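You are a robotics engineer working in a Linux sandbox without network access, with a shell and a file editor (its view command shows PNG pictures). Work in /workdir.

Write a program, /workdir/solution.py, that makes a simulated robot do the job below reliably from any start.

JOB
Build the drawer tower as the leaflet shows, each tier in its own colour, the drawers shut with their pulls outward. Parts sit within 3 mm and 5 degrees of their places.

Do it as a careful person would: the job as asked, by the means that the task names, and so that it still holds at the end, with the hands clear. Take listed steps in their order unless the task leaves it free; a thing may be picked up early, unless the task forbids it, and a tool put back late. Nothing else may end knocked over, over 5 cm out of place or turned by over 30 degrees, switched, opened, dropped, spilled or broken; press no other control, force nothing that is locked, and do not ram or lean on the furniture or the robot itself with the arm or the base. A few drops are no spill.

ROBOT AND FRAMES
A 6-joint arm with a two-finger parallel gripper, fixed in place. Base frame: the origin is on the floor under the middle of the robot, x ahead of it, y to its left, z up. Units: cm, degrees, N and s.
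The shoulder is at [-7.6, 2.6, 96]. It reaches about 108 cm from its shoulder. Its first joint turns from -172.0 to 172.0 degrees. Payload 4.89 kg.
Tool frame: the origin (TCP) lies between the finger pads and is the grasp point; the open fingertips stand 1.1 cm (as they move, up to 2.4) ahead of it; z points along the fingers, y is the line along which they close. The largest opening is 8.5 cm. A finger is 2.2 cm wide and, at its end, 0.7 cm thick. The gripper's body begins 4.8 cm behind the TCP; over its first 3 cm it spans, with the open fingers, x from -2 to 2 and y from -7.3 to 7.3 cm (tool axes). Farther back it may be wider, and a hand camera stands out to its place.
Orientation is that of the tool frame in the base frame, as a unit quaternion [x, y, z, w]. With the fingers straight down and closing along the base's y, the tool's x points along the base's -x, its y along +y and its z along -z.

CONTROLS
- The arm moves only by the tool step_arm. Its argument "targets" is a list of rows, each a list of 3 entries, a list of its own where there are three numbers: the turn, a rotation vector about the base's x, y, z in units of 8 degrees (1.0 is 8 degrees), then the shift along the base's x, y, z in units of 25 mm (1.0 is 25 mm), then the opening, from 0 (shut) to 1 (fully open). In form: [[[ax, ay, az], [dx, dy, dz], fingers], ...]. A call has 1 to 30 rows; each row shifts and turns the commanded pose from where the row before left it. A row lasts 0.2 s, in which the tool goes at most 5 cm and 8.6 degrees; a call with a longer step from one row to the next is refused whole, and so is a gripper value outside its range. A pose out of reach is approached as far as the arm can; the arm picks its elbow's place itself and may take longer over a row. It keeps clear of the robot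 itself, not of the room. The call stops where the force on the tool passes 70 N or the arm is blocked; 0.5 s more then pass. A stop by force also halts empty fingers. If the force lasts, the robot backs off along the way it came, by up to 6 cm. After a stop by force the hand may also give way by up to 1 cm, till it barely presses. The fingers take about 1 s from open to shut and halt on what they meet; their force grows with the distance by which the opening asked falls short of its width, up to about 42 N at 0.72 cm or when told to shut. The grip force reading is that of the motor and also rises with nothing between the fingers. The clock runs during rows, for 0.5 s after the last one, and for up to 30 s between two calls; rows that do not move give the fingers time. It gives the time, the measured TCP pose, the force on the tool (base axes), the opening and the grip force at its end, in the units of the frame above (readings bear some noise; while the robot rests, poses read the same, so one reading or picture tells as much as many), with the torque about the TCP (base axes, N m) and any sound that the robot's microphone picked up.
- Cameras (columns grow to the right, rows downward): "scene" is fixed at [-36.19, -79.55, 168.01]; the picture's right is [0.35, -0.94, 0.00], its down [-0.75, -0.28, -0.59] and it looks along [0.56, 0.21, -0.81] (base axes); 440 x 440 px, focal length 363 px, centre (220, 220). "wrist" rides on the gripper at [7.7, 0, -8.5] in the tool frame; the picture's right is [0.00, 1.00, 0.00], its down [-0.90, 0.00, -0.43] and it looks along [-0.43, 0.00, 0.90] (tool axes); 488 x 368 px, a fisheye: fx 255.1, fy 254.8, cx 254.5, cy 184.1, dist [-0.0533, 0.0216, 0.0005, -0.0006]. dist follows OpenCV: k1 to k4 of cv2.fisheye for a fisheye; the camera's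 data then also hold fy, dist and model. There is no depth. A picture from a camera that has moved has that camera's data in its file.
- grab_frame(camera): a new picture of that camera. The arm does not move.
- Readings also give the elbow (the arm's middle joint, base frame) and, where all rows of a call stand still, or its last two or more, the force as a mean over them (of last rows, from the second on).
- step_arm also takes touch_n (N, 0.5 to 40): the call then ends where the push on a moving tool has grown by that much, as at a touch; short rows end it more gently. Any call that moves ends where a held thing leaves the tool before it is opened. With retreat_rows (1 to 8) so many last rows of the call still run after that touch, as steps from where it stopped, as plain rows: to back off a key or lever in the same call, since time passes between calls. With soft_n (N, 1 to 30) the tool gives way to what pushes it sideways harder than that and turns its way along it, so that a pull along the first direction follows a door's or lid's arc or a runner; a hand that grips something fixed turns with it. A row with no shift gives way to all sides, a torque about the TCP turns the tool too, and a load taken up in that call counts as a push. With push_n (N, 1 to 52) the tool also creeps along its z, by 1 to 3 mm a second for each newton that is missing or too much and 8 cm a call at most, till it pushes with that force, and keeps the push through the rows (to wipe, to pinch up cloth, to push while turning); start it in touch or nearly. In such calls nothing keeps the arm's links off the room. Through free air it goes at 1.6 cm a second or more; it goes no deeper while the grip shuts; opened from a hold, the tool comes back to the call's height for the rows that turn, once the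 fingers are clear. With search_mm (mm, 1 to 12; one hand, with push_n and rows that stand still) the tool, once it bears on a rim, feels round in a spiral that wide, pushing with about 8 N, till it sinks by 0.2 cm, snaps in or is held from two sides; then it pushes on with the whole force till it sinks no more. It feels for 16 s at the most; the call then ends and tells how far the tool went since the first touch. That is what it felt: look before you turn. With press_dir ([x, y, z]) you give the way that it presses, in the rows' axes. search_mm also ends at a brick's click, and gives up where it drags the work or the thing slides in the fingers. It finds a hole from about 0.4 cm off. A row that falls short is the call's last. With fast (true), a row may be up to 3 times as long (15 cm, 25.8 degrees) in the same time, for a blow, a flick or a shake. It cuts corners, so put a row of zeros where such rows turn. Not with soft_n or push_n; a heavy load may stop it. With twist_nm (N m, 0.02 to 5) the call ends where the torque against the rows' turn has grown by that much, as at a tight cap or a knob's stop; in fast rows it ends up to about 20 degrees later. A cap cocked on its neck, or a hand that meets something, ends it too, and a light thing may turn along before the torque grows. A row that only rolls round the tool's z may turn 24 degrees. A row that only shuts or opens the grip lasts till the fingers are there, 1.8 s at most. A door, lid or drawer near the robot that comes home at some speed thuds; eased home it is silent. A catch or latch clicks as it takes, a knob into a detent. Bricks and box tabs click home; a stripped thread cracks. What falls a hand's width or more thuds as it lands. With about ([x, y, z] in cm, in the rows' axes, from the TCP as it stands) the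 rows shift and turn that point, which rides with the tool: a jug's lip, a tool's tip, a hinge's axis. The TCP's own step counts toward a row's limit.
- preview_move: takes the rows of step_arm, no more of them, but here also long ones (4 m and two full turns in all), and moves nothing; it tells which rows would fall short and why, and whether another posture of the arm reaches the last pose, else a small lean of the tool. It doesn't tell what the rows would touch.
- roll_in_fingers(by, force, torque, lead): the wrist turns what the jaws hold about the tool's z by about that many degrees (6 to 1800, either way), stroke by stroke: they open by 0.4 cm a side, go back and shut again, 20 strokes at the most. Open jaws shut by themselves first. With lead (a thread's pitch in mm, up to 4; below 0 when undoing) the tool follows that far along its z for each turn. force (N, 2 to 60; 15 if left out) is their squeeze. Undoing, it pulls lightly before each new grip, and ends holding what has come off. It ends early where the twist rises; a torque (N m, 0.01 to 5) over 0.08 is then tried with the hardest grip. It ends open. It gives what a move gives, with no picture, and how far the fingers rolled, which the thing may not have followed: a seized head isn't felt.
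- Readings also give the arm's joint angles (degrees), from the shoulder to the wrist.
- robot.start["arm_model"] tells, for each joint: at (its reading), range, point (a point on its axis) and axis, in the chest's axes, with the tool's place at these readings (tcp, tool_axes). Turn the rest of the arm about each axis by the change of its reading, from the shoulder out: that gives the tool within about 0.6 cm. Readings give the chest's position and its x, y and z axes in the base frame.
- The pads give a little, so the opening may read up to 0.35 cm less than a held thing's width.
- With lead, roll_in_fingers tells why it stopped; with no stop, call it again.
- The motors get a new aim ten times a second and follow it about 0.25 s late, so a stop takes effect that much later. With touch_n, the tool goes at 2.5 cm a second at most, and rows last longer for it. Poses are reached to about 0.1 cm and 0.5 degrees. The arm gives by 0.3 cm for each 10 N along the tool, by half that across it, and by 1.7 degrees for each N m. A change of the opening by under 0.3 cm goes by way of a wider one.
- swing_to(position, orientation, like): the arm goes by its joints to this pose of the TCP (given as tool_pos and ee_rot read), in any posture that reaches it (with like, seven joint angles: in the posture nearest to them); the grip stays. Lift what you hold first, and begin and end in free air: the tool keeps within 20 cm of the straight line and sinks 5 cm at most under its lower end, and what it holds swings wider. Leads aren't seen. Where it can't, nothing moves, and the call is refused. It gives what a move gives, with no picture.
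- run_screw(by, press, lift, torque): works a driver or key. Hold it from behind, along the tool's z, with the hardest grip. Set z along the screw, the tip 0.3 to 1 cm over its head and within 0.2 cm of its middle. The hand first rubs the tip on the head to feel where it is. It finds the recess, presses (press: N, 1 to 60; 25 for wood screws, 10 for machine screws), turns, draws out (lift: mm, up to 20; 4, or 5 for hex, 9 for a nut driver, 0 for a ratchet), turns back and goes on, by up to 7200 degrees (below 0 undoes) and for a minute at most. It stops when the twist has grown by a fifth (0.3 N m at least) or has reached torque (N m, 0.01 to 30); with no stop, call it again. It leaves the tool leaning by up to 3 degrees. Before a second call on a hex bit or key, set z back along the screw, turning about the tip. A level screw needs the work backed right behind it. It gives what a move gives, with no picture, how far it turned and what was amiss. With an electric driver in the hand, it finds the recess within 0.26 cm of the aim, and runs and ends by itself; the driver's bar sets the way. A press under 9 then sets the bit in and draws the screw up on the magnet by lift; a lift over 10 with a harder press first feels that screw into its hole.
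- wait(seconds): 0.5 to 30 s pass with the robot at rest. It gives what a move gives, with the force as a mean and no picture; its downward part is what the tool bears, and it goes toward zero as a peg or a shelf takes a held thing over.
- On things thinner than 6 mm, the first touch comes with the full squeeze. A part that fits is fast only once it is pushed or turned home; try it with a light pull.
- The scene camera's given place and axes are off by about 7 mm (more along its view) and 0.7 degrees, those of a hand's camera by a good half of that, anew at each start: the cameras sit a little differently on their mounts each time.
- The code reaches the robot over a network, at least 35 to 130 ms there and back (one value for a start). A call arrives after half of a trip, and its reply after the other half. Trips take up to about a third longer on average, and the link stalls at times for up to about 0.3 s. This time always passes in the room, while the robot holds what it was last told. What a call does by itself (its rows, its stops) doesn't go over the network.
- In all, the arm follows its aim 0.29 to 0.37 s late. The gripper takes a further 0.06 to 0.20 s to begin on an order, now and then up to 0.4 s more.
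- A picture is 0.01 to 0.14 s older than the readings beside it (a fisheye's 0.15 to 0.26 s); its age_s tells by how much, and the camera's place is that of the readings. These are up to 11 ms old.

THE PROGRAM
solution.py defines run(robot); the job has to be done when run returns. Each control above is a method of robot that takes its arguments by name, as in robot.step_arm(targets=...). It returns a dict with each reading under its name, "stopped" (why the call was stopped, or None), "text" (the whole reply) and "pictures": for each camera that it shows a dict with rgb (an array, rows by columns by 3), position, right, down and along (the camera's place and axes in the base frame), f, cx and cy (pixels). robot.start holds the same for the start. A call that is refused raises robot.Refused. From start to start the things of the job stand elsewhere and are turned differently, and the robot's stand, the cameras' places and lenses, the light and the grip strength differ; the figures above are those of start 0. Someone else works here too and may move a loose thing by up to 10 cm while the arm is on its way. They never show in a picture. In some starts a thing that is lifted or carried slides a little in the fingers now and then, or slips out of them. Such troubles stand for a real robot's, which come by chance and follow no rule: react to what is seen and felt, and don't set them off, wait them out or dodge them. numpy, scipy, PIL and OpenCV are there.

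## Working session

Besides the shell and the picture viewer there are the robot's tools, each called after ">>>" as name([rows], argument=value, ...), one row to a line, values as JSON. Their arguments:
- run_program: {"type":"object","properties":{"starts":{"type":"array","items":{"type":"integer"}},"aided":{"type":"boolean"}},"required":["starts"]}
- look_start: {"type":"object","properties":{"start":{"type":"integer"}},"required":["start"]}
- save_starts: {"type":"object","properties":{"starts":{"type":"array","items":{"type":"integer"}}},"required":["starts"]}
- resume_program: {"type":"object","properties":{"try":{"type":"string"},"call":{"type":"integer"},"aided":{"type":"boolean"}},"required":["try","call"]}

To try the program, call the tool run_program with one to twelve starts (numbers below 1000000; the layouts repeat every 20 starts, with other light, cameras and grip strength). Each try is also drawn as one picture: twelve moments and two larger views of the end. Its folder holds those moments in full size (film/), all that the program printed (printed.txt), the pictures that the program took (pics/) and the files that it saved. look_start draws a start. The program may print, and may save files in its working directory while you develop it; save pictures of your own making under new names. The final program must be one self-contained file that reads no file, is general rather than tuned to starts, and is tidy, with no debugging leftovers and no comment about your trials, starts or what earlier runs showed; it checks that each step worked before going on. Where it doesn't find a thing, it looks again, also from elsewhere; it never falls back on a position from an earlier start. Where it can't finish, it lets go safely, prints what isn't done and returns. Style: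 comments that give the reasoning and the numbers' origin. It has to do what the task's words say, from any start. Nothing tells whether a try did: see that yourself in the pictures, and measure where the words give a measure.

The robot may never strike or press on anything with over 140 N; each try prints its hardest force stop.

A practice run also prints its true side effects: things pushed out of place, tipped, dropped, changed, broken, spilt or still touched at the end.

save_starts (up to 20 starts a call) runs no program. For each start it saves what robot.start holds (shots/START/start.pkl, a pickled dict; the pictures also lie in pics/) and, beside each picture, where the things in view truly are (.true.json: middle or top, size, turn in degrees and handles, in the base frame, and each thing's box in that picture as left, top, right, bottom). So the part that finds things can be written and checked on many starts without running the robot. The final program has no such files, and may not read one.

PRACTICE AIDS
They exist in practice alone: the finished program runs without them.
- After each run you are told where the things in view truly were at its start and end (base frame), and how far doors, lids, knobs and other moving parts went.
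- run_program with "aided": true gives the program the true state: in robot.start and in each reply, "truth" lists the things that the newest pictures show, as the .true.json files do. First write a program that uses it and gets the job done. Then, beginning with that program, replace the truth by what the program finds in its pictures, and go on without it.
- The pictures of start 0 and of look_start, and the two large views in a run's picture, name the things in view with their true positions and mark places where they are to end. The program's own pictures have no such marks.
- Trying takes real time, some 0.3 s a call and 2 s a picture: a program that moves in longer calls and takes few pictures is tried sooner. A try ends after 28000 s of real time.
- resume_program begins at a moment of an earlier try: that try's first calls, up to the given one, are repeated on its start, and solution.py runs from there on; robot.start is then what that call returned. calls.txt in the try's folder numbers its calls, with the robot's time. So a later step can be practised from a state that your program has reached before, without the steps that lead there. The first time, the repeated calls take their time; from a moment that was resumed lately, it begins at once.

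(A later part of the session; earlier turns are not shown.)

```bash
cd /workdir && cat src/40_vision.py
```

```text
# ---------------------------------------------------------------------------
# Measuring: the models' edges are fitted to the edges in the hand camera's pictures.
# ---------------------------------------------------------------------------

class View:
    """One picture. `mount` is shared by all views of a camera: its error on its mount."""

    def __init__(self, picture, mount, tool=None, gap=WIDEST):
        self.lens, self.tool, self.mount = picture, tool, mount
        self.given = shift(*picture["position"])
        self.given[:3, :3] = Rotation.from_matrix(
            np.column_stack([picture["right"], picture["down"], picture["along"]])).as_matrix()
        rgb = picture["rgb"].astype(np.float32)
        self.image = cv2.GaussianBlur(rgb * (0.8 / np.percentile(rgb.max(2), 90)), (0, 0), 0.6)
        self.hand = np.vstack([finger_boxes(gap), PALM]) + [[[-0.12], [0.12]]]
        self.nudge = np.eye(4)      # this picture's own small error of pose

    @property
    def camera(self):
        return self.given @ self.mount @ self.nudge

    def pixels(self, local):
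        """Pinhole or fisheye projection of points in the camera's frame."""
        lens = self.lens
        if "dist" not in lens:
            return local[:, :2] / local[:, 2:].clip(1e-6) * lens["f"] + [lens["cx"], lens["cy"]]
        off = np.hypot(local[:, 0], local[:, 1]) + 1e-9
        angle = np.arctan2(off, local[:, 2])
        scale = angle * np.polyval([*lens["dist"][::-1], 1], angle ** 2) / off
        return local[:, :2] * scale[:, None] * [lens["f"], lens["fy"]] + [lens["cx"], lens["cy"]]

    def uncovered(self):
        """1 for the pixels that the hand leaves free."""
        free = np.ones(self.image.shape[:2], np.float32)
        if self.tool is not None:
            for low, high in self.hand:
                corners = carry(inverse(self.given) @ self.tool, list(itertools.product(*zip(low, high))))
                if corners[:, 2].min() > 1:
                    cv2.fillConvexPoly(free, cv2.convexHull(self.pixels(corners).astype(np.int32)), 0)
            free[-45:] = 0      # the palm, too near for its corners to give its outline
        return cv2.erode(free, np.ones((15, 15)))

    def project(self, points):
        """Pixels of base-frame points, and which lie in the picture, clear of its black rim."""
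        local = carry(inverse(self.camera), points)
        uv = self.pixels(local)
        inside = ((uv > 5) & (uv < np.array(self.image.shape[1::-1]) - 6)).all(1)
        return uv, inside & (local[:, 2] > 0.6 * np.linalg.norm(local, axis=1))

    def visible(self, points, parts):
        """Which points are in the picture and hidden by neither the hand nor one of the parts."""
        seen, eye = self.project(points)[1], self.camera[:3, 3]
        solids = [] if self.tool is None else [(self.tool, self.hand)]
        if seen.any():
            middle = points[seen].mean(0)
            spread, ray = np.linalg.norm(points[seen] - middle, axis=1).max(), middle - eye
            for part in parts:
                share = np.clip((part.middle - eye) @ ray / (ray @ ray), 0, 1)
                if length(eye + share * ray - part.middle) < spread + part.shape.radius:
                    solids.append((part.pose, part.shape.boxes))
        for pose, boxes in solids:
            back = inverse(pose)
            seen[seen] = ~ray_blocked(carry(back, eye), carry(back, points[seen]), boxes)
        return seen

    def colours(self, uv):
        uv = uv.astype(np.float32)
        return cv2.remap(self.image, uv[..., 0], uv[..., 1], cv2.INTER_CUBIC, borderMode=cv2.BORDER_REPLICATE)


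class Edges:
    """The edge points of some parts that one view should show."""

    CLEAR = 0.07    # a change of colour per pixel from which on an edge counts in full

    def __init__(self, view, parts, others):
        self.view, self.parts, self.picked = view, parts, []
        for part in parts:
            shape = part.shape
            # Farther than 20 cm, every second point will do.
            every = 1 if length(part.middle - view.camera[:3, 3]) < 20 else 2
            index = np.arange(0, len(shape.points), every)
            points = carry(part.pose, shape.points[index] + 0.012 * shape.outward[index])
            keep = view.visible(points, [*parts, *others])
            if part.kind == "divider":      # the holder hides its lower half
                keep &= points[:, 2] > TABLE + 2.6
            self.picked.append(index[keep])
        self.count = sum(map(len, self.picked))
        if self.count:
            self.place()
            self._weigh()

    def gather(self, value):
        return np.concatenate([value(part)[index] for part, index in zip(self.parts, self.picked)])

    def place(self):
        """Where the points fall now, and how many pixels they move across their edge per cm."""
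        self.points = self.gather(lambda p: carry(p.pose, p.shape.points))
        along = self.gather(lambda p: p.shape.along @ p.pose[:3, :3].T)
        camera = self.view.camera
        local = carry(inverse(camera), self.points)
        self.uv = self.view.pixels(local)
        slope = np.stack([self.view.pixels(local + 1e-3 * camera[a, :3]) - self.uv for a in range(3)], 2) * 1e3
        tangent = np.einsum("nij,nj->ni", slope, along)
        self.stretch = np.linalg.norm(tangent, axis=1) + 1e-9
        self.tangent = tangent / self.stretch[:, None]
        self.normal = self.tangent[:, ::-1] * [-1, 1]
        self.gain = np.einsum("ni,nij->nj", self.normal, slope)

    def _weigh(self):
        """Inner edges are faint, edges seen end-on say little, and close pairs blur into one."""
        self.weight = np.where(self.gather(lambda p: p.shape.outer), 1, 0.3)
        self.weight *= np.minimum(1, self.stretch / np.linalg.norm(self.gain, axis=1).clip(1e-6) * 1.3)
        line = self.gather(lambda p: p.shape.line + 1e5 * self.parts.index(p))
        a, b = cKDTree(self.uv).query_pairs(4.5, output_type="ndarray").T
        close = ((line[a] != line[b]) & (np.abs((self.tangent[a] * self.tangent[b]).sum(1)) > 0.85)
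                 & (np.abs(((self.uv[a] - self.uv[b]) * self.normal[a]).sum(1)) < 2.4))
        self.crowded = np.isin(np.arange(self.count), np.r_[a[close], b[close]])
        self.best = self.weight * np.where(self.crowded, 0.15, 1) / 0.4 ** 2     # a good point is within 0.4 px

    def jacobian(self, frame):
        """Pixels across the edge per cm and degree of a twist in `frame`."""
        R = frame[:3, :3]
        return np.c_[self.gain @ R, np.radians(np.cross(self.points - frame[:3, 3], self.gain) @ R)]

    def profiles(self, reach):
        """The change of colour across each edge point, every half pixel up to `reach` pixels away."""
        steps = np.arange(-2 * reach - 1, 2 * reach + 2) / 2
        lines = self.uv[:, None] + self.normal[:, None] * steps[:, None]
        colour = sum(self.view.colours(lines + side * self.tangent[:, None]) for side in (-1.2, 0, 1.2)) / 3
        return np.linalg.norm(colour[:, 2:] - colour[:, :-2], axis=2)

    def match(self, reach):
        """For each point: the way to the likeliest edge in the picture, and how clear that is (0 to 1)."""
        change = self.profiles(reach + 1)
        steps = np.arange(1, change.shape[1] - 1) / 2 - reach - 1
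        inner = change[:, 1:-1]
        score = ((inner >= change[:, :-2]) & (inner > change[:, 2:])) * np.sqrt(inner) * np.exp(-(steps / reach) ** 2 * 1.4)
        best, rows = score.argmax(1), np.arange(self.count)
        before, peak, after = (change[rows, best + i] for i in range(3))
        way = steps[best] + 0.25 * (before - after) / np.minimum(before - 2 * peak + after, -1e-9)
        return way, np.minimum(1, peak / self.CLEAR) * (score.max(1) > 0)

    def residuals(self, reach):
        """Ways to the edges with their least-squares weights."""
        way, clear = self.match(reach)
        robust = np.clip(1 - (way / (0.8 * reach)) ** 2, 0, 1) ** 2
        return way, self.best * clear ** 2 * robust


def edges_of(parts, views, others):
    return [edges for edges in (Edges(view, parts, others) for view in views) if edges.count >= 8]


def move(parts, frame, six):
    """Move the parts as one by a twist in `frame`; returns the frame moved along."""
    moved = frame @ twist(six)
    for part in parts:
        part.pose = moved @ inverse(frame) @ part.pose
    return moved


def scan(parts, views, others, frame, spans):
    """Try all twists on a grid within `spans` and take the one that puts most points on edges.

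    Thin walls have edges a few pixels apart, between which a plain fit would get caught.
    """
    found = edges_of(parts, views, others)
    if not found:
        return frame
    slopes = np.vstack([edges.jacobian(frame) for edges in found])
    reach = int(min(45, np.percentile(np.abs(slopes) @ spans, 80))) + 2
    change = np.vstack([edges.profiles(reach) for edges in found])
    weight = np.concatenate([edges.weight * np.where(edges.crowded, 0.5, 1) for edges in found])
    gain = change / (change + Edges.CLEAR) * weight[:, None]
    every = len(gain) // 500 + 1
    gain, slopes = np.pad(gain[::every], ((0, 0), (1, 1))), slopes[::every]
    # One step of the grid moves the points by about 1.2 px, or more if the grid would be too large.
    steps = spans * np.sqrt((slopes ** 2).mean(0)) / 1.2
    while np.prod(2 * np.ceil(steps) + 1) > 20000:
        steps *= 0.9
    grid = np.stack(np.meshgrid(*[np.linspace(-s, s, 2 * int(np.ceil(n)) + 1) for s, n in zip(spans, steps)]), -1)
    grid = grid.reshape(-1, 6).astype(np.float32)
    scores = np.zeros(len(grid))
    for row, slope in zip(gain, slopes.astype(np.float32)):
        scores += row[np.clip((2 * (grid @ slope + reach) + 1.5).astype(int), 0, len(row) - 1)]
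    scores *= 1 - 0.03 * (np.abs(grid) / np.maximum(spans, 1e-6)).max(1)    # in doubt, stay near
    return move(parts, frame, grid[scores.argmax()].astype(float))


def fit(parts, views, others, frame, sigmas, spans=None, reaches=(4, 3, 2, 2)):
    """Move the parts as one onto their edges. `sigmas` tell how far each twist in `frame` may be off."""
    prior, stiffness = frame, 1 / np.array(sigmas, float) ** 2
    if spans is not None:
        frame = scan(parts, views, others, frame, np.array(spans, float))
    found = edges_of(parts, views, others)
    for reach in reaches:
        # Points share their errors in runs along an edge, so they count a fifth each.
        normal, right = np.diag(stiffness), -stiffness * untwist(inverse(prior) @ frame)
        for edges in found:
            edges.place()
            slopes, (way, weight) = edges.jacobian(frame), edges.residuals(reach)
            normal += 0.2 * slopes.T @ (slopes * weight[:, None])
            right += 0.2 * slopes.T @ (weight * way)
        frame = move(parts, frame, np.linalg.solve(normal, right))
    return np.sqrt(np.diag(np.linalg.inv(normal)))


def support(parts, views, others):
    """The share of the parts' edges that the pictures show within a pixel of where they should be."""
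    hit = total = 0
    for edges in edges_of(parts, views, others):
        way, clear = edges.match(2)
        near = np.abs(way) < np.where(edges.crowded, 1.5, 1.0)
        weight = edges.weight * edges.gather(lambda p: p.shape.rarity)
        hit += (weight * near * np.clip(2.5 * clear - 0.35, 0, 1)).sum()
        total += weight.sum()
    return hit / (total + 0.5)


def colour_masks(rgb):
    """Which of the kit's colours each pixel has; wide enough for any of the cameras' casts."""
    r, g, b = np.moveaxis(np.asarray(rgb, np.float32) + 0.02, -1, 0)
    most, least = np.maximum(np.maximum(r, g), b), np.minimum(np.minimum(r, g), b)
    return {"pink": (r > 1.3 * g) & (b > 1.05 * g) & (r > b),
            "blue": (b > 1.4 * r) & (g > 1.1 * r) & (b > g),
            "yellow": (g > 1.6 * b) & (r > 0.95 * g) & (r < 1.45 * g),
            "white": (most < 1.35 * least) & (most > 0.2),
            "bright": (most < 1.35 * least) * np.clip((most - 0.45) / 0.15, 0, 1)}


def colour_share(part, views, others):
    """The share of the part's visible surface that has its colour."""
    spots, hits = carry(part.pose, part.shape.spots), [False]
    if part.kind == "divider":
        spots = spots[spots[:, 2] > TABLE + 2.6]
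    for view in views:
        seen = spots[view.visible(spots, [part, *others])]
        if len(seen):
            hits += list(colour_masks(view.colours(view.project(seen)[0][None]))[part.colour][0])
    return np.mean(hits)


def resting_frame(part):
    """The base's axes at the part's middle."""
    return shift(*part.middle)


def calibrate(parts, views, reaches, height_sigma):
    """Fit the camera's mounting error together with the resting parts' places, over many views."""
    mount, size = views[0].mount, 6 + 6 * (len(parts) + len(views))
    # The mount is off by some 4 mm and 0.4 degrees, a reading by 0.3 mm and 0.06 degrees.
    stiffness = 1 / np.r_[[0.5] * 3, [0.6] * 3, [5, 5, height_sigma, 1e-3, 1e-3, 20] * len(parts),
                          ([0.03] * 3 + [0.06] * 3) * len(views)] ** 2
    for reach in reaches:
        now = np.r_[untwist(mount), np.zeros(6 * len(parts)), *[untwist(view.nudge) for view in views]]
        normal, right = np.diag(stiffness), -stiffness * now
        for i, part in enumerate(parts):
            for edges in edges_of([part], views, [p for p in parts if p is not part]):
                way, weight = edges.residuals(reach)
                if weight.sum() < 0.2 * edges.best.sum():       # the part was moved before or since this view
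                    continue
                of_camera = -edges.jacobian(edges.view.camera)
                slopes = np.c_[of_camera, edges.jacobian(resting_frame(part)), of_camera]
                index = (6 * np.array([0, 1 + i, 1 + len(parts) + views.index(edges.view)])[:, None] + range(6)).ravel()
                normal[np.ix_(index, index)] += 0.2 * slopes.T @ (slopes * weight[:, None])
                right[index] += 0.2 * slopes.T @ (weight * way)
        step = np.linalg.solve(normal, right).reshape(size // 6, 6)
        mount[:] = mount @ twist(step[0])
        for part, six in zip(parts, step[1:]):
            move([part], resting_frame(part), six)
        for view, six in zip(views, step[1 + len(parts):]):
            view.nudge = view.nudge @ twist(six)
```

```bash
cd /workdir && cat src/50_finding.py
```

```text
# ---------------------------------------------------------------------------
# Finding: pictures are laid flat onto level planes, where templates are slid over them.
# ---------------------------------------------------------------------------

class Chart:
    """Maps of colours and of edges, for any height, averaged over the views."""

    DIRECTIONS = 12

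    def __init__(self, views, spots, margin, cell, hiders=()):
        """It covers the spots and `margin` around them. What the `hiders` hide is left out."""
        self.views, self.cell, self.hiders, self.layers = views, cell, hiders, {}
        spots = np.atleast_2d(spots)[:, :2]
        axes = [np.arange(a - margin, b + margin, cell) for a, b in zip(spots.min(0), spots.max(0))]
        self.xy = np.stack(np.meshgrid(*axes, indexing="ij"), -1)
        self.free = [view.uncovered() for view in views]

    def layer(self, z):
        """Keys are the colours' names, the numbers of the edges' directions, and "seen"."""
        if z not in self.layers:
            size, sums = self.xy.shape[:2], collections.defaultdict(float)
            points = np.c_[self.xy.reshape(-1, 2), np.full(np.prod(size), z)]
            for view, free in zip(self.views, self.free):
                uv, inside = view.project(points)
                for part in self.hiders:
                    back, outline = inverse(part.pose), np.array([[part.shape.low - 0.4, part.shape.high + 0.4]])
                    inside &= ~ray_blocked(carry(back, view.camera[:3, 3]), carry(back, points), outline)
                uv = uv.reshape(*size, 2).astype(np.float32)
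                seen = inside.reshape(size) * cv2.remap(free, uv, None, cv2.INTER_NEAREST)
                # A view counts less the farther off and the more aslant it is.
                rays = points - view.camera[:3, 3]
                weight = (seen * (30 * rays[:, 2] / (rays ** 2).sum(1)).reshape(size) ** 4).astype(np.float32)
                if weight.any():
                    sums["seen"] += weight
                    for key, value in self.features(view.colours(uv)):
                        sums[key] += weight * value
            total = sums.pop("seen", np.zeros(size, np.float32))
            self.layers[z] = collections.defaultdict(lambda: 0 * total, seen=total)
            self.layers[z].update({key: value / (total + 1e-6) for key, value in sums.items()})
        return self.layers[z]

    def features(self, flat):
        for colour, mask in colour_masks(flat).items():
            yield colour, cv2.blur(mask.astype(np.float32), (3, 3))
        gx, gy = (cv2.Sobel(flat, -1, *order, scale=1 / 8) for order in ((0, 1), (1, 0)))
        cosine, sine = (cv2.GaussianBlur(part.sum(2), (0, 0), 0.8) for part in (gx * gx - gy * gy, 2 * gx * gy))
        for i in range(self.DIRECTIONS):
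            angle = 2 * np.pi * i / self.DIRECTIONS
            across = np.maximum(0, -float(np.cos(angle)) * cosine - float(np.sin(angle)) * sine)
            strength = across / (across + 0.02 ** 2)
            # Only edges within some 20 degrees of this direction count.
            yield i, strength * (across / (np.hypot(cosine, sine) + 1e-9)) ** 2

    def places(self, template, yaws, count):
        """The best places (score, pose) for a template of rows (x, y, z, colour or direction, weight)."""
        xy = np.array([row[:2] for row in template])
        margin = int(np.linalg.norm(xy, axis=1).max() / self.cell) + 2
        padded, size, peaks = {}, self.xy.shape[:2], []
        for yaw in yaws:
            score = np.zeros(size, np.float32)
            offsets = np.round(xy @ turn(z=yaw)[:2, :2].T / self.cell).astype(int) + margin
            for (i, j), (_, _, z, feature, weight) in zip(offsets, template):
                if not isinstance(feature, str):
                    feature = round((feature + yaw) * self.DIRECTIONS / 180) % self.DIRECTIONS
                key = round(z), feature, weight
                if key not in padded:
                    padded[key] = np.pad(np.float32(weight) * self.layer(round(z))[feature], margin)
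                score += padded[key][i:i + size[0], j:j + size[1]]
            cells = np.argwhere((score == cv2.dilate(score, np.ones((7, 7)))) & (score > 0.6 * score.max()))
            peaks += [(score[i, j], *self.xy[i, j], yaw) for i, j in cells]
        best = []
        for score, x, y, yaw in sorted(peaks, reverse=True):
            if all(np.hypot(x - b[1], y - b[2]) > 1.6 or abs(wrap(yaw - b[3])) > 25 for b in best):
                best.append((score, x, y, yaw))
                if len(best) == count:
                    break
        return [(score, shift(x, y) @ turn(z=yaw)) for score, x, y, yaw in best]


# The leaflet is an A3 sheet that leans back by 30 degrees. These are its coloured pictures and
# some blank spots, in cm to the right of and up from the middle of its lower edge.
LEAFLET_MARKS = {
    "blue": [(10, 4.5), (14.5, 3), (9, 7), (-4, 6), (-16, 4.7), (-8, 14), (8, 13.5), (16, 13.5), (0, 13.3)],
    "pink": [(14.2, 6.2), (-4, 2.3), (-2.8, 7.7), (-13, 8.5), (-16, 1.8), (-16, 11), (-8, 11), (0, 11), (8, 11),
             (16, 11), (-16, 21), (-8, 20.3), (0, 20.5), (8, 20), (16.5, 19.8)],
    "white": [(3, 5), (-9.5, 5), (18.5, 4), (12, 28.5), (-12, 2), (4, 12), (-4, 13), (12, 12), (-4, 19), (4, 19)]}


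def find_leaflet(views, hub):
    """The leaflet, or None unless at least half of its marks are seen."""
    template = [(a, b * 0.5, TABLE + b * 0.866, colour, 1 / 34)
                for colour, marks in LEAFLET_MARKS.items() for a, b in marks]
    chart = Chart(views, hub, 130, 0.8)
    share, pose = chart.places(template, range(-180, 180, 3), 1)[0]
    return Part("leaflet", "white", shift(z=TABLE) @ pose @ turn(x=-30)) if share > 0.5 else None


def resting(kind, attitude):
    """The pose of a part in this attitude, with its middle over the origin, between table and tray."""
    shape = SHAPES[kind]
    middle, lowest = carry(attitude, shape.middle), carry(attitude, shape.corners)[:, 2].min()
    return shift(-middle[0], -middle[1], TABLE + TRAY / 2 - lowest) @ attitude


def template_of(part):
    """The level edges and the coloured spots that the part shows from above."""
    shape, rows = part.shape, []
    eye = carry(inverse(part.pose), part.middle + [0, 0, 200])
    points, along = carry(part.pose, shape.points), shape.along @ part.pose[:3, :3].T
    keep = (shape.outer & (np.abs(along[:, 2]) < 0.1) & (shape.outward @ part.pose[2, :3] > 0)
            & ~ray_blocked(eye, shape.points + 0.02 * shape.outward, shape.boxes))
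    for point, way in zip(points[keep], along[keep]):
        if all(length(point - row[:3]) > 0.9 for row in rows):
            rows.append((*point, np.degrees(np.arctan2(way[1], way[0]))))
    spots = carry(part.pose, shape.spots[~ray_blocked(eye, shape.spots, shape.boxes)])
    colour = part.colour
    if colour == "white":       # in shade it is as grey as the trays, so only faces in full light count
        spots, colour = spots[box_distance(carry(inverse(part.pose), spots - [0, 0, 0.04]), shape.boxes) < 0], "bright"
    spots = spots[spots[:, 2] > TABLE + 0.45]
    spots = spots[::len(spots) // 24 + 1]
    # The few edges across a long part tell more than the many along it.
    counts = collections.Counter(round(row[3]) % 180 for row in rows)
    weights = np.array([counts[round(row[3]) % 180] ** -0.6 for row in rows])
    return ([(*row, 0.6 * weight / weights.sum()) for row, weight in zip(rows, weights)]
            + [(*spot, colour, 0.4 / len(spots)) for spot in spots])


def overlap(a, b):
    """How deep two parts would reach into each other's outlines."""
    return -min((box_distance(carry(inverse(q.pose) @ p.pose, p.shape.balls[:, :3]),
                              np.array([[q.shape.low, q.shape.high]])) - p.shape.balls[:, 3]).min()
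                for p, q in ((a, b), (b, a)))


def shown(part, view, others=()):
    """The share of the part that the view should show."""
    return view.visible(carry(part.pose, part.shape.balls[::3, :3]), others).mean()


def nearest_views(part, views, count):
    """The views that show most of the part, and largest."""
    return sorted(views, key=lambda view: shown(part, view) / length(part.middle - view.camera[:3, 3]))[-count:]


def underside(part):
    """Height of the surface on which the part stands."""
    return carry(part.pose, part.shape.corners)[:, 2].min() - {"base": FEET, "side": 0.05}.get(part.kind, 0)


def levelled(part):
    """The part's pose with its underside on the table or on a tray, whichever is nearer."""
    height = underside(part) - TABLE
    return shift(z=(TRAY if height > TRAY / 2 else 0) - height) @ part.pose


BORNE_OUT = 0.62    # parts in their true places score 0.75 to 0.98


def judge(part, views, others):
    """How well the pictures bear out the part in its place, from 0 to 1."""
    return support([part], views, others) * min(1, colour_share(part, views, others) / 0.7)


def face_about(part, views, others):
    """Only a pull or a low wall tells front from back, so try both ways. Returns the better one's score."""
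    score = judge(part, views, others)
    if part.kind not in ALIKE:
        twin = part.at(part.pose @ turn(z=180))
        if judge(twin, views, others) > score:
            part.pose = twin.pose
            return judge(part, views, others)
    return score


def likely_places(kind, colour, chart, attitudes=(np.eye(4),)):
    """Poses at which the chart looks like such a part, best first."""
    guesses, turns = [], 360 // len(ALIKE.get(kind, [0]))
    for attitude in attitudes:
        model = Part(kind, colour, resting(kind, attitude))
        yaws = range(0, 360 if tilt_of(attitude) else turns, 5)
        guesses += [(score, pose @ model.pose) for score, pose in chart.places(template_of(model), yaws, 40)]
    return [pose for _, pose in sorted(guesses, key=lambda guess: -guess[0])]


def confirm(kind, colour, count, poses, views, others):
    """Fit the first few guesses that lie clear of the `others`; returns up to `count` true parts."""
    guesses = (Part(kind, colour, pose) for pose in poses)
    guesses = (part for part in guesses if all(overlap(part, other) < 0.6 for other in others))
    scored, found = [], []
    for part in itertools.islice(guesses, 3 + 3 * count):
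        near = nearest_views(part, views, 4)
        fit([part], near, others, resting_frame(part), (1, 1, 0.3, 1e-3, 1e-3, 6), (0.6, 0.6, 0.3, 0, 0, 4), (3, 2, 2))
        part.pose = levelled(part)
        fit([part], near, others, resting_frame(part), (1, 1, 0.02, 1e-3, 1e-3, 6), reaches=(3, 2))
        scored.append((face_about(part, near, others), part))
    for score, part in sorted(scored, key=lambda pair: -pair[0]):
        if score > BORNE_OUT and len(found) < count and all(overlap(part, other) < 0.3 for other in found):
            found.append(part)
    return found


def bare_spots(views, around, reach, things, vacated):
    """A test for points: do they lie on bare table, or where one of the `vacated` parts stands or stood?"""
    chart = Chart(views, around, reach, 0.5, things)
    layer = chart.layer(TABLE)
    bare = (layer["bright"] > 0.85) & (np.max([layer[i] for i in range(chart.DIRECTIONS)], 0) < 0.5)
    for part in vacated:
        beyond = 1.5 if underside(part) < TABLE + TRAY / 2 else 0.5     # its shadow, but not a tray's rim
        cells = carry(inverse(part.pose), np.dstack([chart.xy, np.full(bare.shape, part.middle[2])]).reshape(-1, 3))
        bare |= box_distance(cells, np.array([[part.shape.low, part.shape.high]])).reshape(bare.shape) < beyond
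    bare = np.pad(cv2.morphologyEx(bare.astype(np.uint8), cv2.MORPH_CLOSE, np.ones((3, 3)))[1:-1, 1:-1], 1)
    inside = cv2.distanceTransform(bare, cv2.DIST_L2, 5) * chart.cell

    def depth(points):
        index = np.round((points[..., :2] - chart.xy[0, 0]) / chart.cell).astype(int).clip(0, np.array(bare.shape) - 1)
        return inside[index[..., 0], index[..., 1]]
    return depth
```

```bash
cd /workdir && cat src/55_paths.py src/60_arm.py src/65_grips.py
```

```text
# ---------------------------------------------------------------------------
# Keeping clear.
# ---------------------------------------------------------------------------

def clearance(balls, parts, enough=3.0):
    """The least distance of the balls from the parts, told exactly only below `enough`."""
    least = enough
    low, high = (balls[:, :3] - balls[:, 3:]).min(0), (balls[:, :3] + balls[:, 3:]).max(0)
    for part in parts:
        corners = carry(part.pose, part.shape.corners)
        if max((corners.min(0) - high).max(), (low - corners.max(0)).max()) > least:
            continue
        local = carry(inverse(part.pose), balls[:, :3])
        near = box_distance(local, np.array([[part.shape.low, part.shape.high]])) - balls[:, 3] < least
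        if near.any():
            least = min(least, (box_distance(local[near], part.shape.boxes) - balls[near, 3]).min())
    return least


class Paths:
    """Plans the hand's ways among the things that are known to stand on the table."""

    SHELF = 132.0       # a wall shelf with a lamp hangs over the table's back, from 133.5 up ...
    SHELF_FROM = 69.0   # ... and from 71 cm off the robot's hub on
    CRUISE = TABLE + 7.5    # clear of any loose part, wherever it may have been put

    def __init__(self, kinematics):
        self.kinematics = kinematics

    def room(self, tool, gap, things, load=None, joints=None, enough=3.0):
        """How far the arm, the hand and its load (balls in the tool frame) stay from everything."""
        joints = self.kinematics.joints(tool) if joints is None else joints
        if joints is None:
            return -np.inf
        links = self.kinematics.link_balls(joints)
        outward = np.linalg.norm(links[:, :2] - self.kinematics.hub[:2], axis=1) + links[:, 3]
        if ((outward > self.SHELF_FROM) & (links[:, 2] + links[:, 3] > self.SHELF)).any():
            return -np.inf
        hand = carry_balls(tool, hand_balls(round(gap, 1)))
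        least = min(enough, (hand[:, 2] - hand[:, 3]).min() - TABLE, (links[:, 2] - links[:, 3]).min() - TABLE - 6)
        least = clearance(hand, things, clearance(links, things, least))
        return least if load is None else clearance(carry_balls(tool, load), things, least)

    def lowest(self, tool, gap, load):
        balls = carry_balls(tool, np.vstack([hand_balls(round(gap, 1)), np.zeros((0, 4)) if load is None else load]))
        return (balls[:, 2] - balls[:, 3]).min()

    def straight(self, begin, end, stride=1.5):
        count = int(length(between(begin, end)[:3]) / stride) + 1
        return [blend(begin, end, (i + 1) / count) for i in range(count)]

    def legs(self, begin, joints, end, gap, things, load=None):
        """Up, across by the joints, and down: the lowest such way that is clear. None if there is none.

        Far out the arm is stretched or under the shelf, so there it also draws back as it rises.
        """
        def clear(poses, margin):
            return all(self.room(pose, gap, things, load, enough=margin) >= margin for pose in poses)

        def exits(pose, known=None):
            margin = min(0.5, self.room(pose, gap, things, load, known) - 0.1)
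            inward = -turn(z=self.kinematics.polar(pose[:3, 3])[1])[:3, 0]
            for rise, back in itertools.product((0, 2, 4, 7, 10, 14, 19), (0, 8, 18)):
                top = shift(*(inward * back + [0, 0, rise])) @ pose
                q = known if known is not None and rise + back == 0 else self.kinematics.joints(top)
                if q is not None and self.lowest(top, gap, load) >= self.CRUISE and self.room(top, gap, things, load, q, 1.0) >= 1.0:
                    line = self.straight(pose, top) if rise + back else []
                    if clear(line, margin):
                        yield rise + 1.5 * back, line, q

        pairs = sorted(itertools.product(exits(begin, joints), list(exits(end))), key=lambda p: p[0][0] + p[1][0])
        for (_, up, first), (_, down, last) in pairs:
            # At arm's length, a degree of the first joints is about 1.5 cm; the last one moves little.
            count = int((np.abs(last - first) * [1, 1, 1, 0.4, 0.4, 0.25]).max() / 1.2) + 2
            shares = np.linspace(0, 1, count + 1)[1:]
            path = [first + (last - first) * share for share in shares]
            # The arm lags and sways in mid-way, so it gets more room there.
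            margins = np.minimum(2.0, 0.9 + 0.4 * count * np.minimum(shares, 1 - shares))
            order = np.argsort(np.arange(count) % 5, kind="stable")
            if all(self.room(self.kinematics.tool(path[i]), gap, things, load, path[i], margins[i]) >= margins[i]
                   for i in order):
                across = [self.kinematics.tool(q) for q in path]
                return [leg for leg in (up, across, [*down[-2::-1], end] if down else []) if leg]
        return None
# ---------------------------------------------------------------------------
# Moving the arm.
# ---------------------------------------------------------------------------

class Arm:
    """Keeps the commanded pose (the rows are relative to it) and the last readings."""

    def __init__(self, robot):
        self.robot, self.kinematics, self.mount = robot, Kinematics(robot.start), np.eye(4)
        self.opening, self.heard = min(WIDEST, robot.start["finger_gap"]), ""
        self.offset = np.zeros(3)
        self.read(robot.start)
        self.aim = self.pose

    def read(self, reply):
        self.reply, self.gap = reply, reply["finger_gap"]
        self.stopped = reply["stopped"] or ("out of reach" if "out of reach" in reply["text"] else None)
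        self.pose = shift(*(reply["tool_pos"] + self.offset))
        self.pose[:3, :3] = Rotation.from_quat(reply["ee_rot"]).as_matrix()
        self.joints = np.delete(reply["joint angles"], 2)
        self.force = np.array(reply.get("mean force") or reply["force"])
        self.heard += str(reply.get("sound") or "")
        if self.stopped:
            self.aim = self.pose

    def follow(self, poses, rest=0, **options):
        """One row to each pose, then `rest` rows standing still. False if the robot stopped early."""
        poses = [*poses, *[poses[-1] if poses else self.aim] * rest]
        for first in range(0, len(poses), 30):
            rows = []
            for pose in poses[first:first + 30]:
                step, self.aim = between(self.aim, pose), pose
                rows.append([list(step[3:] / 8), list(step[:3] / 2.5), self.opening / WIDEST])
            self.read(self.robot.step_arm(targets=rows, **options))
            if self.stopped:
                return False
        return True

    def line(self, goal, stride=3.0, rest=0, **options):
        """Straight to the goal, `stride` cm a row at most."""
        step = between(self.aim, goal)
        count = max(1, int(np.ceil(max(length(step[:3]) / stride, length(step[3:]) / 7))))
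        return self.follow([blend(self.aim, goal, (i + 1) / count) for i in range(count)], rest, **options)

    def along(self, legs, rest=0):
        """Follow legs of closely spaced poses, speeding up and slowing down gently on each."""
        rows = [self.aim]
        for leg in legs:
            path = [rows[-1], *leg]
            steps = np.array([between(a, b) for a, b in zip(path, path[1:])])
            cost = np.maximum(np.linalg.norm(steps[:, :3], axis=1) / 4.2, np.linalg.norm(steps[:, 3:], axis=1) / 7.5)
            marks = np.r_[0, np.cumsum(cost + 1e-9)]
            pace = np.r_[0.3, 0.7, np.ones(max(0, int(np.ceil(marks[-1] - 2)))), 0.7, 0.3]
            index = np.interp(np.cumsum(pace) / pace.sum() * marks[-1], marks, range(len(path)))
            low = np.minimum(index.astype(int), len(path) - 2)
            rows += [blend(path[i], path[i + 1], at - i) for i, at in zip(low, index)]
        return self.follow(rows[1:], rest)

    def settle(self, goal, within=0.05, upright=0.25):
        """The joints stick and slip by about 1 mm, so correct by the readings until the tool is there."""
        for _ in range(6):
            error = between(self.pose, goal)
            if length(error[:2]) < within and abs(error[2]) < upright and length(error[3:]) < 0.3:
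                return
            self.line(nudged(self.aim, 0.8 * error), rest=1)

    def set_fingers(self, gap):
        self.opening = float(np.clip(gap, 0, WIDEST))
        return self.follow([], 1)

    def look(self):
        picture = self.robot.grab_frame(camera="wrist")["pictures"]["wrist"]
        return View(picture, self.mount, self.pose, self.gap)

    def agree_with_camera(self, views):
        """The tool's readings are some 0.4 mm off the camera's; views with different headings tell how."""
        slopes = np.vstack([np.c_[view.tool[:2, :3], np.eye(2)] for view in views])
        gaps = np.concatenate([view.given[:2, 3] - view.tool[:2, 3] for view in views])
        self.offset[:2] = np.linalg.lstsq(slopes, gaps, rcond=None)[0][3:].clip(-0.15, 0.15)

    def overview(self):
        return View(self.robot.grab_frame(camera="scene")["pictures"]["scene"], np.eye(4))

    def unfold(self, bearing):
        """If the arm starts bent over backward, bring it in short swings into the posture of Kinematics.

        First the upper arm is raised with the hand hanging down, so that the hand stays high and near.
        """
        if self.joints[1] > -45:
            return
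        goal = self.kinematics.joints(shift(*self.kinematics.spot(50, bearing, 106)) @ pointing(bearing))
        begin, raised = self.joints, np.r_[self.joints[0], -30, self.joints[2], self.joints[2] - 30, self.joints[4:]]
        turned = np.r_[goal[0], raised[1:4], goal[4:]]
        for q in [*np.linspace(begin, raised, 4)[1:], *np.linspace(raised, turned, 5)[1:], *np.linspace(turned, goal, 3)[1:]]:
            pose = self.kinematics.tool(q)
            try:
                self.read(self.robot.swing_to(position=list(pose[:3, 3]), like=list(np.insert(q, 2, 0)),
                                              orientation=list(Rotation.from_matrix(pose[:3, :3]).as_quat())))
                self.aim = self.pose
            except self.robot.Refused:
                continue        # the next pose may be within a swing's limits
# ---------------------------------------------------------------------------
# Where the parts belong, and where they can be held.
# ---------------------------------------------------------------------------

def floor_of(tier):
    """Height above the table of the surface on which tier 0, 1, 2 or the top's load (3) stands."""
    return FEET + tier * TIER + PLATE


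DRAWER_Y = -0.15    # shut, as the leaflet's view from above shows it: 1 mm short of the back wall
SMALL_X = 3.1       # midway between the deck's middle rib and a side

WIDE_PLACE = shift(0, DRAWER_Y, floor_of(0))

# The leaflet's steps 1 to 11: kind, colour and place in the tower's frame.
STEPS = [
    ("base", "pink", shift(z=FEET)),
    *[("side", "pink", shift(x, 0, floor_of(0))) for x in (-SIDE_X, SIDE_X)],
    ("wide drawer", "pink", WIDE_PLACE),
    *[("divider", "yellow", shift(x, DRAWER_Y, floor_of(0) + 0.28)) for x in (-GROOVE_X, GROOVE_X)],
    ("deck", "white", shift(z=FEET + TIER)),
    *[("side", "white", shift(x, 0, floor_of(1))) for x in (-SIDE_X, SIDE_X)],
    ("deck", "blue", shift(z=FEET + 2 * TIER)),
    *[("side", "blue", shift(x, 0, floor_of(2))) for x in (-SIDE_X, SIDE_X)],
    ("top", "blue", shift(z=FEET + 3 * TIER)),
    *[("small drawer", colour, shift(x, DRAWER_Y, floor_of(tier)))
      for tier, colour in ((1, "white"), (2, "blue")) for x in (-SMALL_X, SMALL_X)],
    ("cup", "pink", shift(3.265, 2.09, floor_of(3))),
]

# For each kind: the lowest point that the fingertips may reach (x, y, z), the axis along which the
# fingers close, the width between them, and a cost for being off balance.
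BACK_WALL = [(x, 4.815, 2.9, "y", 0.37, abs(x) / 2) for x in (0, -3, 3)]
HOLDS = {
    "base": BACK_WALL,
    "deck": BACK_WALL,
    "top": [(0.86, 1.25, 0.9, "x", 0.34, 0), (0.86, -1.85, 0.9, "x", 0.34, 0.3), (2.9, -0.29, 0.9, "y", 0.34, 0.8),
            (-1.3, 4.455, 0.9, "y", 0.31, 2), (-1.3, -4.455, 0.9, "y", 0.31, 2)],
    "side": [(0, 0, 2.3, "x", 0.87, 0)],
    "divider": [(0, 0, 2.3, "x", 0.3, 0)],
    "wide drawer": [(0, -4.54, 2.87, "y", 0.25, 0), (-3.9, -4.54, 2.0, "y", 0.25, 2), (3.9, -4.54, 2.0, "y", 0.25, 2),
                    (0, 4.54, 2.0, "y", 0.25, 0), (-5.84, 0, 2.0, "x", 0.25, 1), (5.84, 0, 2.0, "x", 0.25, 1)],
    "small drawer": [(0, y, 1.3, "x", 5.73, abs(y) / 6) for y in (0, -3.2, 3.2)]
                    + [(0, 4.54, 2.0, "y", 0.25, 2), (0, -4.54, 2.87, "y", 0.25, 2.5),
                       (-2.755, 0, 2.0, "x", 0.25, 1.5), (2.755, 0, 2.0, "x", 0.25, 1.5)],
    "cup": [(0, 0, 3.2, axis, 4.02, 0) for axis in "xy"],
}

PEEP = 5.0      # gap through which the camera sees a part between the fingers
LET_GO = 1.0    # how much wider than a part the fingers open to leave it
# How far a part must rise to be out of its rack, and how far it sinks into its place in the tower.
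LIFT = {"side": 6.5, "divider": 4.5, "base": 3, "deck": 3, "top": 3, "wide drawer": 3, "small drawer": 3, "cup": 3}
LEAD_IN = {"side": 0.7, "divider": 3.87, "deck": 0.7, "top": 0.7, "wide drawer": 4.6, "cup": 1.6}


class Grip:
    """The tool's pose in a part's frame, with the fingers' gap when holding and when passing it."""

    def __init__(self, hold, heading, lean):
        x, y, z, _, self.width, cost = hold
        self.cost = cost + abs(lean) / 10
        self.open = min(WIDEST, self.width + 1.6)
        corner = 1.1 * abs(np.sin(np.radians(lean)))       # a leaning fingertip's corner dips
        # The tips move ahead as they close, so the shut fingers decide.
        self.tool = shift(x, y, z + corner) @ pointing(heading, lean) @ shift(z=-tip_ahead(self.width))


def grips_of(part):
    """All grips, best first. The hand leans only about the line along which the fingers close."""
    return sorted((Grip(hold, (90 if hold[3] == "x" else 0) + side, lean)
                   for hold in HOLDS[part.kind] for side in (0, 180) for lean in range(-50, 51, 10)),
                  key=lambda grip: grip.cost)
```

```bash
cd /workdir && sed -n 1,260p src/70_job.py
```

```text
# ---------------------------------------------------------------------------
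# The job.
# ---------------------------------------------------------------------------

def log(*a):
    print(*a, file=open("log.txt", "a"))


class Builder:
    def __init__(self, robot):
        self.robot, self.arm = robot, Arm(robot)
        self.kinematics, self.paths = self.arm.kinematics, Paths(self.arm.kinematics)
        self.leaflet, self.loose, self.built = None, [], []
        self.held = self.in_hand = None
        self.views, self.vacated = [], []

    # --- Getting about ---

    def things(self, *but):
        return [part for part in [self.leaflet, *self.loose, *self.built] if part not in but]

    @property
    def tower(self):
        return self.built[0].pose @ shift(z=-FEET)

    def load(self):
        return None if self.held is None else carry_balls(self.in_hand, self.held.shape.balls)

    def way_to(self, goal):
        return self.paths.legs(self.arm.pose, self.arm.joints, goal, self.arm.gap, self.things(), self.load())

    def go(self, goal, legs=None):
        arm = self.arm
        legs = legs or self.way_to(goal)
        if legs is None:
            raise Trouble("there is no clear way for the arm")
        if length(between(arm.aim, arm.pose)[:3]) > 0.6:
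            arm.aim = arm.pose
        # Down among the parts, one may stand where it is not known, so the last stretch is felt for.
        guarded = len(legs) > 1 and self.paths.lowest(goal, arm.gap, self.load()) < self.paths.CRUISE
        if not (arm.along(legs[:-1]) and arm.line(goal, 0.5, rest=1, touch_n=8) if guarded else arm.along(legs, rest=2)):
            raise Trouble(f"the arm stopped on its way ({arm.stopped})")

    def look(self):
        self.views.append(self.arm.look())
        if self.held is not None:
            self.held.pose = self.arm.pose @ self.in_hand
        return self.views[-1]

    def look_at(self, spot, distance, turns, lean=0):
        """A picture of the spot, from the first of these headings (from straight out) that can be had."""
        bearing = self.kinematics.polar(spot)[1]
        for more, heading in itertools.product((0, 15, 30), turns):
            # The picture is clear of the fingers round a ray that is 11 degrees off the tool's z.
            camera = shift(*spot) @ pointing(bearing + heading, lean + more) @ turn(y=-11) @ shift(z=-distance)
            goal = camera @ turn(y=11) @ shift(-7.7, 0, 8.5)
            if self.paths.room(goal, self.arm.gap, self.things(), self.load()) > 1.5:
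                legs = self.way_to(goal)
                if legs:
                    self.go(goal, legs)
                    return [self.look()]
        return []

    # --- Taking stock ---

    def sweep(self, rings):
        """Pictures along arcs round the hub; the kit is laid out to both sides of the leaflet."""
        middle, views = self.kinematics.polar(self.leaflet.middle)[1], []
        for radius, height, lean, bearings in rings:
            for bearing in bearings:
                for less in (0, 4, 8, 12):      # the first joint may not get that far
                    goal = shift(*self.kinematics.spot(radius, middle + bearing + less, height))
                    goal = goal @ pointing(middle + bearing, lean)
                    legs = self.way_to(goal) if self.paths.room(goal, WIDEST, self.things()) > 2 else None
                    if legs:
                        self.go(goal, legs)
                        views.append(self.look())
                        break
        return views

    def whole_chart(self, views, cell):
        middle = self.kinematics.polar(self.leaflet.middle)[1]
        return Chart(views, [self.kinematics.spot(r, middle + b, 0) for r in (35, 110) for b in range(-55, 50, 5)], 2, cell)

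    def missing(self, kind, colour, count):
        return count - sum((part.kind, part.colour) == (kind, colour) for part in self.things())

    def find_missing(self, chart, kit):
        for kind, colour, count in kit:
            # Sides hide each other and look like a tray's rim, so try the rack's next slots first.
            for source in ("rack", "rack", "chart", "rack"):
                if not self.missing(kind, colour, count):
                    break
                if source == "chart":
                    poses = likely_places(kind, colour, chart)
                else:
                    poses = [part.pose @ shift(x) for part in self.loose for x in (-RACK_PITCH, RACK_PITCH)
                             if part.kind == kind == "side"]
                self.loose += confirm(kind, colour, self.missing(kind, colour, count), poses, chart.views, self.things())

    def calibrate_camera(self, views):
        """Seeing the same parts from all sides shows how the camera really sits on the hand."""
        calibrate(self.loose, views, (6, 5, 4, 3, 2), 2)
        target = min(self.loose, key=lambda part: abs(self.kinematics.polar(part.middle)[0] - 60))
        close = [view for distance, heading, lean in ((22, 0, 15), (27, -110, 0), (20, -60, -10), (20, 60, -10), (27, 110, 0))
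                 for view in self.look_at(target.middle, distance, [heading, 0.7 * heading], lean)]
        calibrate(self.loose, views + close, (5, 4, 3, 2), 2)
        # The camera's place along its view is tied down by the known heights: the lowest part is on the table.
        lowest = min(map(underside, self.loose))
        for part in self.loose:
            level = TABLE + (TRAY if underside(part) > lowest + TRAY / 2 else 0)
            part.pose = shift(z=level - underside(part)) @ part.pose
        calibrate(self.loose, views + close, (5, 4, 3, 2, 2), 1e-3)
        self.arm.agree_with_camera(views + close)
        log("mount", untwist(self.arm.mount), lowest, self.arm.offset)
        return close

    def review(self, views):
        """Forget the loose parts that these fresh views should show but do not; returns them."""
        gone = []
        for part in self.loose:
            showing = [view for view in views if shown(part, view, self.things(part)) > 0.6
                       and length(part.middle - view.camera[:3, 3]) < 40]
            if showing and not self.refit(part, showing[-2:]):
                gone.append(part)
        self.loose = [part for part in self.loose if part not in gone]
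        return gone

    def look_around(self, spot):
        """Take stock anew near this spot; a part may have been moved by up to 10 cm."""
        self.arm.set_fingers(WIDEST)
        spot = np.r_[spot[:2], TABLE + 2]
        views = [view for turns in ([-50, -25], [0], [50, 25]) for view in self.look_at(spot, 31, turns)]
        self.review(views)
        self.find_missing(Chart(views, spot, 22, 0.3), KIT)

    def take_stock(self):
        self.leaflet = find_leaflet([View(self.robot.start["pictures"]["scene"], np.eye(4))], self.kinematics.hub)
        if self.leaflet is None:
            raise Trouble("the leaflet was not found")
        self.arm.unfold(self.kinematics.polar(self.leaflet.middle)[1])
        views = self.sweep([(52, 103, 0, (30, 8, -14, -36)), (74, 97, 12, (-36, -14, 8, 30))])
        self.find_missing(self.whole_chart(views, 0.5), KIT[:5])
        for part in self.review(self.calibrate_camera(views)):
            self.look_around(part.middle)
        self.find_missing(self.whole_chart(self.views, 0.35), KIT)
        self.survey, self.surveyed = self.views[:], [part.at(part.pose) for part in self.things()]
        log("missing", [k for k in KIT if self.missing(*k)])

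    # --- Choosing grips and places ---

    def free_line(self, pose, way, gap, things, margin=0.15):
        """Is there room for the hand at the pose and on the straight way from it?"""
        return all(self.paths.room(shift(*way * share) @ pose, gap, things, enough=margin) >= margin
                   for share in np.linspace(0, 1, int(length(way) / 1.2) + 2))

    def hover_over(self, part, grip):
        """The pose from which the part is looked at last: the fingertips are 3.5 cm above it."""
        grasp = part.pose @ grip.tool
        top = carry(part.pose, part.shape.corners)[:, 2].max()
        return shift(z=top + 3.5 - carry(grasp, [0, 0, tip_ahead(grip.width)])[2]) @ grasp

    def can_take(self, part, grip, things):
        grasp = part.pose @ grip.tool
        if self.kinematics.joints(grasp) is None:
            return False
        hover = self.hover_over(part, grip)
        return (self.paths.room(hover, max(grip.open, PEEP), things) > 1.0
                and self.free_line(grasp, hover[:3, 3] - grasp[:3, 3], grip.open, things, margin=0.3)
                and self.paths.room(grasp, grip.open, [part]) > 0.1)

    def can_lower(self, part, grip, goal, things):
        return self.free_line(goal @ grip.tool, np.array([0, 0, 6.0]), grip.width + LET_GO, things)

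    def left_out(self, grip, goal, things):
        """How far a drawer must still stand out when the hand lets go; None if it would tip out then."""
        for out in (2.8, 3.3, 3.8):
            if self.free_line(goal @ shift(y=-out) @ grip.tool, -8 * goal[:3, 1], grip.width + LET_GO, things, 0.3):
                return out
        return None

    def can_build(self, part, grip, goal, things):
        if part.kind == "small drawer":     # held across its front end, with the camera looking at the tower
            return (grip.width > 5 and grip.tool[1, 0] < 0 and grip.tool[1, 3] < -2
                    and self.left_out(grip, goal, things) is not None)
        return self.can_lower(part, grip, goal, things)

    def plan(self, parts, goal, can_put, but=()):
        """The best of the parts with a grip that serves both to take it and to put it at the goal."""
        options = [(grip.cost + self.kinematics.polar(part.middle)[0] / 100, part, grip)
                   for part in parts for grip in grips_of(part)]
        for _, part, grip in sorted(options, key=lambda option: option[0]):
            things = self.things(part, *but)
            ways = [way for way in (goal @ turn(z=yaw) for yaw in ALIKE.get(part.kind, [0]))
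                    if self.kinematics.joints(way @ grip.tool) is not None and can_put(part, grip, way, things)]
            if ways and self.can_take(part, grip, things):
                # The wrist nearest to its middle has the camera on the robot's side.
                return part, grip, min(ways, key=lambda way: abs(self.kinematics.joints(way @ grip.tool)[5]))
        return None

    def open_places(self, part, cost_of):
        """Poses in which the part would stand on a bare surface, clear of everything, cheapest first."""
        others, middle = self.things(part), self.kinematics.polar(self.leaflet.middle)[1]
        depth = bare_spots(self.survey, self.kinematics.spot(65, middle, 0), 50, self.surveyed, [*self.vacated, part])
        low, high = part.shape.low, part.shape.high
        outline = np.array([(x, y, 0) for x in np.linspace(low[0], high[0], 8) for y in np.linspace(low[1], high[1], 6)])
        places = []
        for radius, bearing, askew in itertools.product(range(48, 86, 2), np.arange(-42, 42, 1.5) + middle, range(-45, 46, 15)):
            pose = shift(*self.kinematics.spot(radius, bearing, TABLE)) @ turn(z=bearing - 90 + askew)
            margin = depth(carry(pose, outline)).min()
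            if margin > 0.4:
                places.append((cost_of(pose) + abs(radius - 63) / 4 + abs(askew) / 12 - min(margin, 3) * 1.5, pose))
        for cost, pose in sorted(places, key=lambda pair: pair[0]):
            balls = carry_balls(pose, part.shape.balls)
            if clearance(balls, others) > 1.5 and clearance(balls, [self.leaflet], 10) >= 10:
                log("place", len(places), round(cost, 1), np.round(self.kinematics.polar(pose[:3, 3])), round(yaw_of(pose)))
                yield shift(z=TABLE - underside(part.at(pose))) @ pose

    # --- Measuring ---

    def refit(self, part, views):
        """Measure a resting part anew. False if it is no longer there."""
        trial, others = part.at(part.pose), self.things(part)
        fit([trial], views, others, resting_frame(trial), (0.5, 0.5, 0.02, 1e-3, 1e-3, 3), (0.6, 0.6, 0, 0, 0, 3))
        score = face_about(trial, views, others)
        log("  refit", part, round(score, 2), between(part.pose, trial.pose))
        if score > BORNE_OUT:
            part.pose = trial.pose
        return score > BORNE_OUT

    def measure_held(self, view):
        """Between the pads a part can slide in their plane and pivot, and little else.

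        The fingers hide much of it, so the place known from before is given up only for a clear change.
        """
        frame = self.arm.pose @ shift(z=tip_ahead(self.grip.width) - 1)
        same, slid = (self.held.at(self.arm.pose @ self.in_hand) for _ in range(2))
        fit([same], [view], self.things(), frame, (0.07, 0.08, 0.02, 0.4, 0.15, 0.4), reaches=(3, 2, 2))
        fit([slid], [view], self.things(), frame, (0.5, 0.08, 0.5, 1, 5, 1), (0.8, 0, 0.8, 0, 8, 0))
        scores = [support([part], [view], self.things()) for part in (same, slid)]
        change = untwist(inverse(frame) @ slid.pose @ inverse(same.pose) @ frame)
        moved = int((np.abs(change) > (0.12, 0.12, 0.25, 1.5, 1.5, 1.5)).any() and scores[1] > scores[0] + 0.06)
        self.held.pose = (slid if moved else same).pose
        self.in_hand = inverse(self.arm.pose) @ self.held.pose
        log("  in hand", view.id, np.round(scores, 2), "MOVED" if moved else "", change, untwist(self.in_hand @ self.grip.tool))
        if scores[moved] < 0.35:
            raise Trouble(f"the {self.held} is not seen in the fingers")

    def measure_built(self, parts, riders, views, span):
        """Fit built parts as one; the riders are moved along with them."""
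        before = parts[0].pose
        others = self.things(*parts) + ([self.held] if self.held else [])
        sigmas = fit(parts, views, others, before, (0.3, 0.3, 0.03, 1e-3, 1e-3, 2), (span, span, 0, 0, 0, 5 * span))
        for part in riders:
            if part not in parts:
                part.pose = parts[0].pose @ inverse(before) @ part.pose
        score = support(parts, views, others)
        log("  built", parts[0], round(score, 2), untwist(inverse(before) @ parts[0].pose), "+-", sigmas[[0, 1, 5]])
        if score < 0.5:
            raise Trouble(f"the {parts[0]} is not seen where it was built")
```

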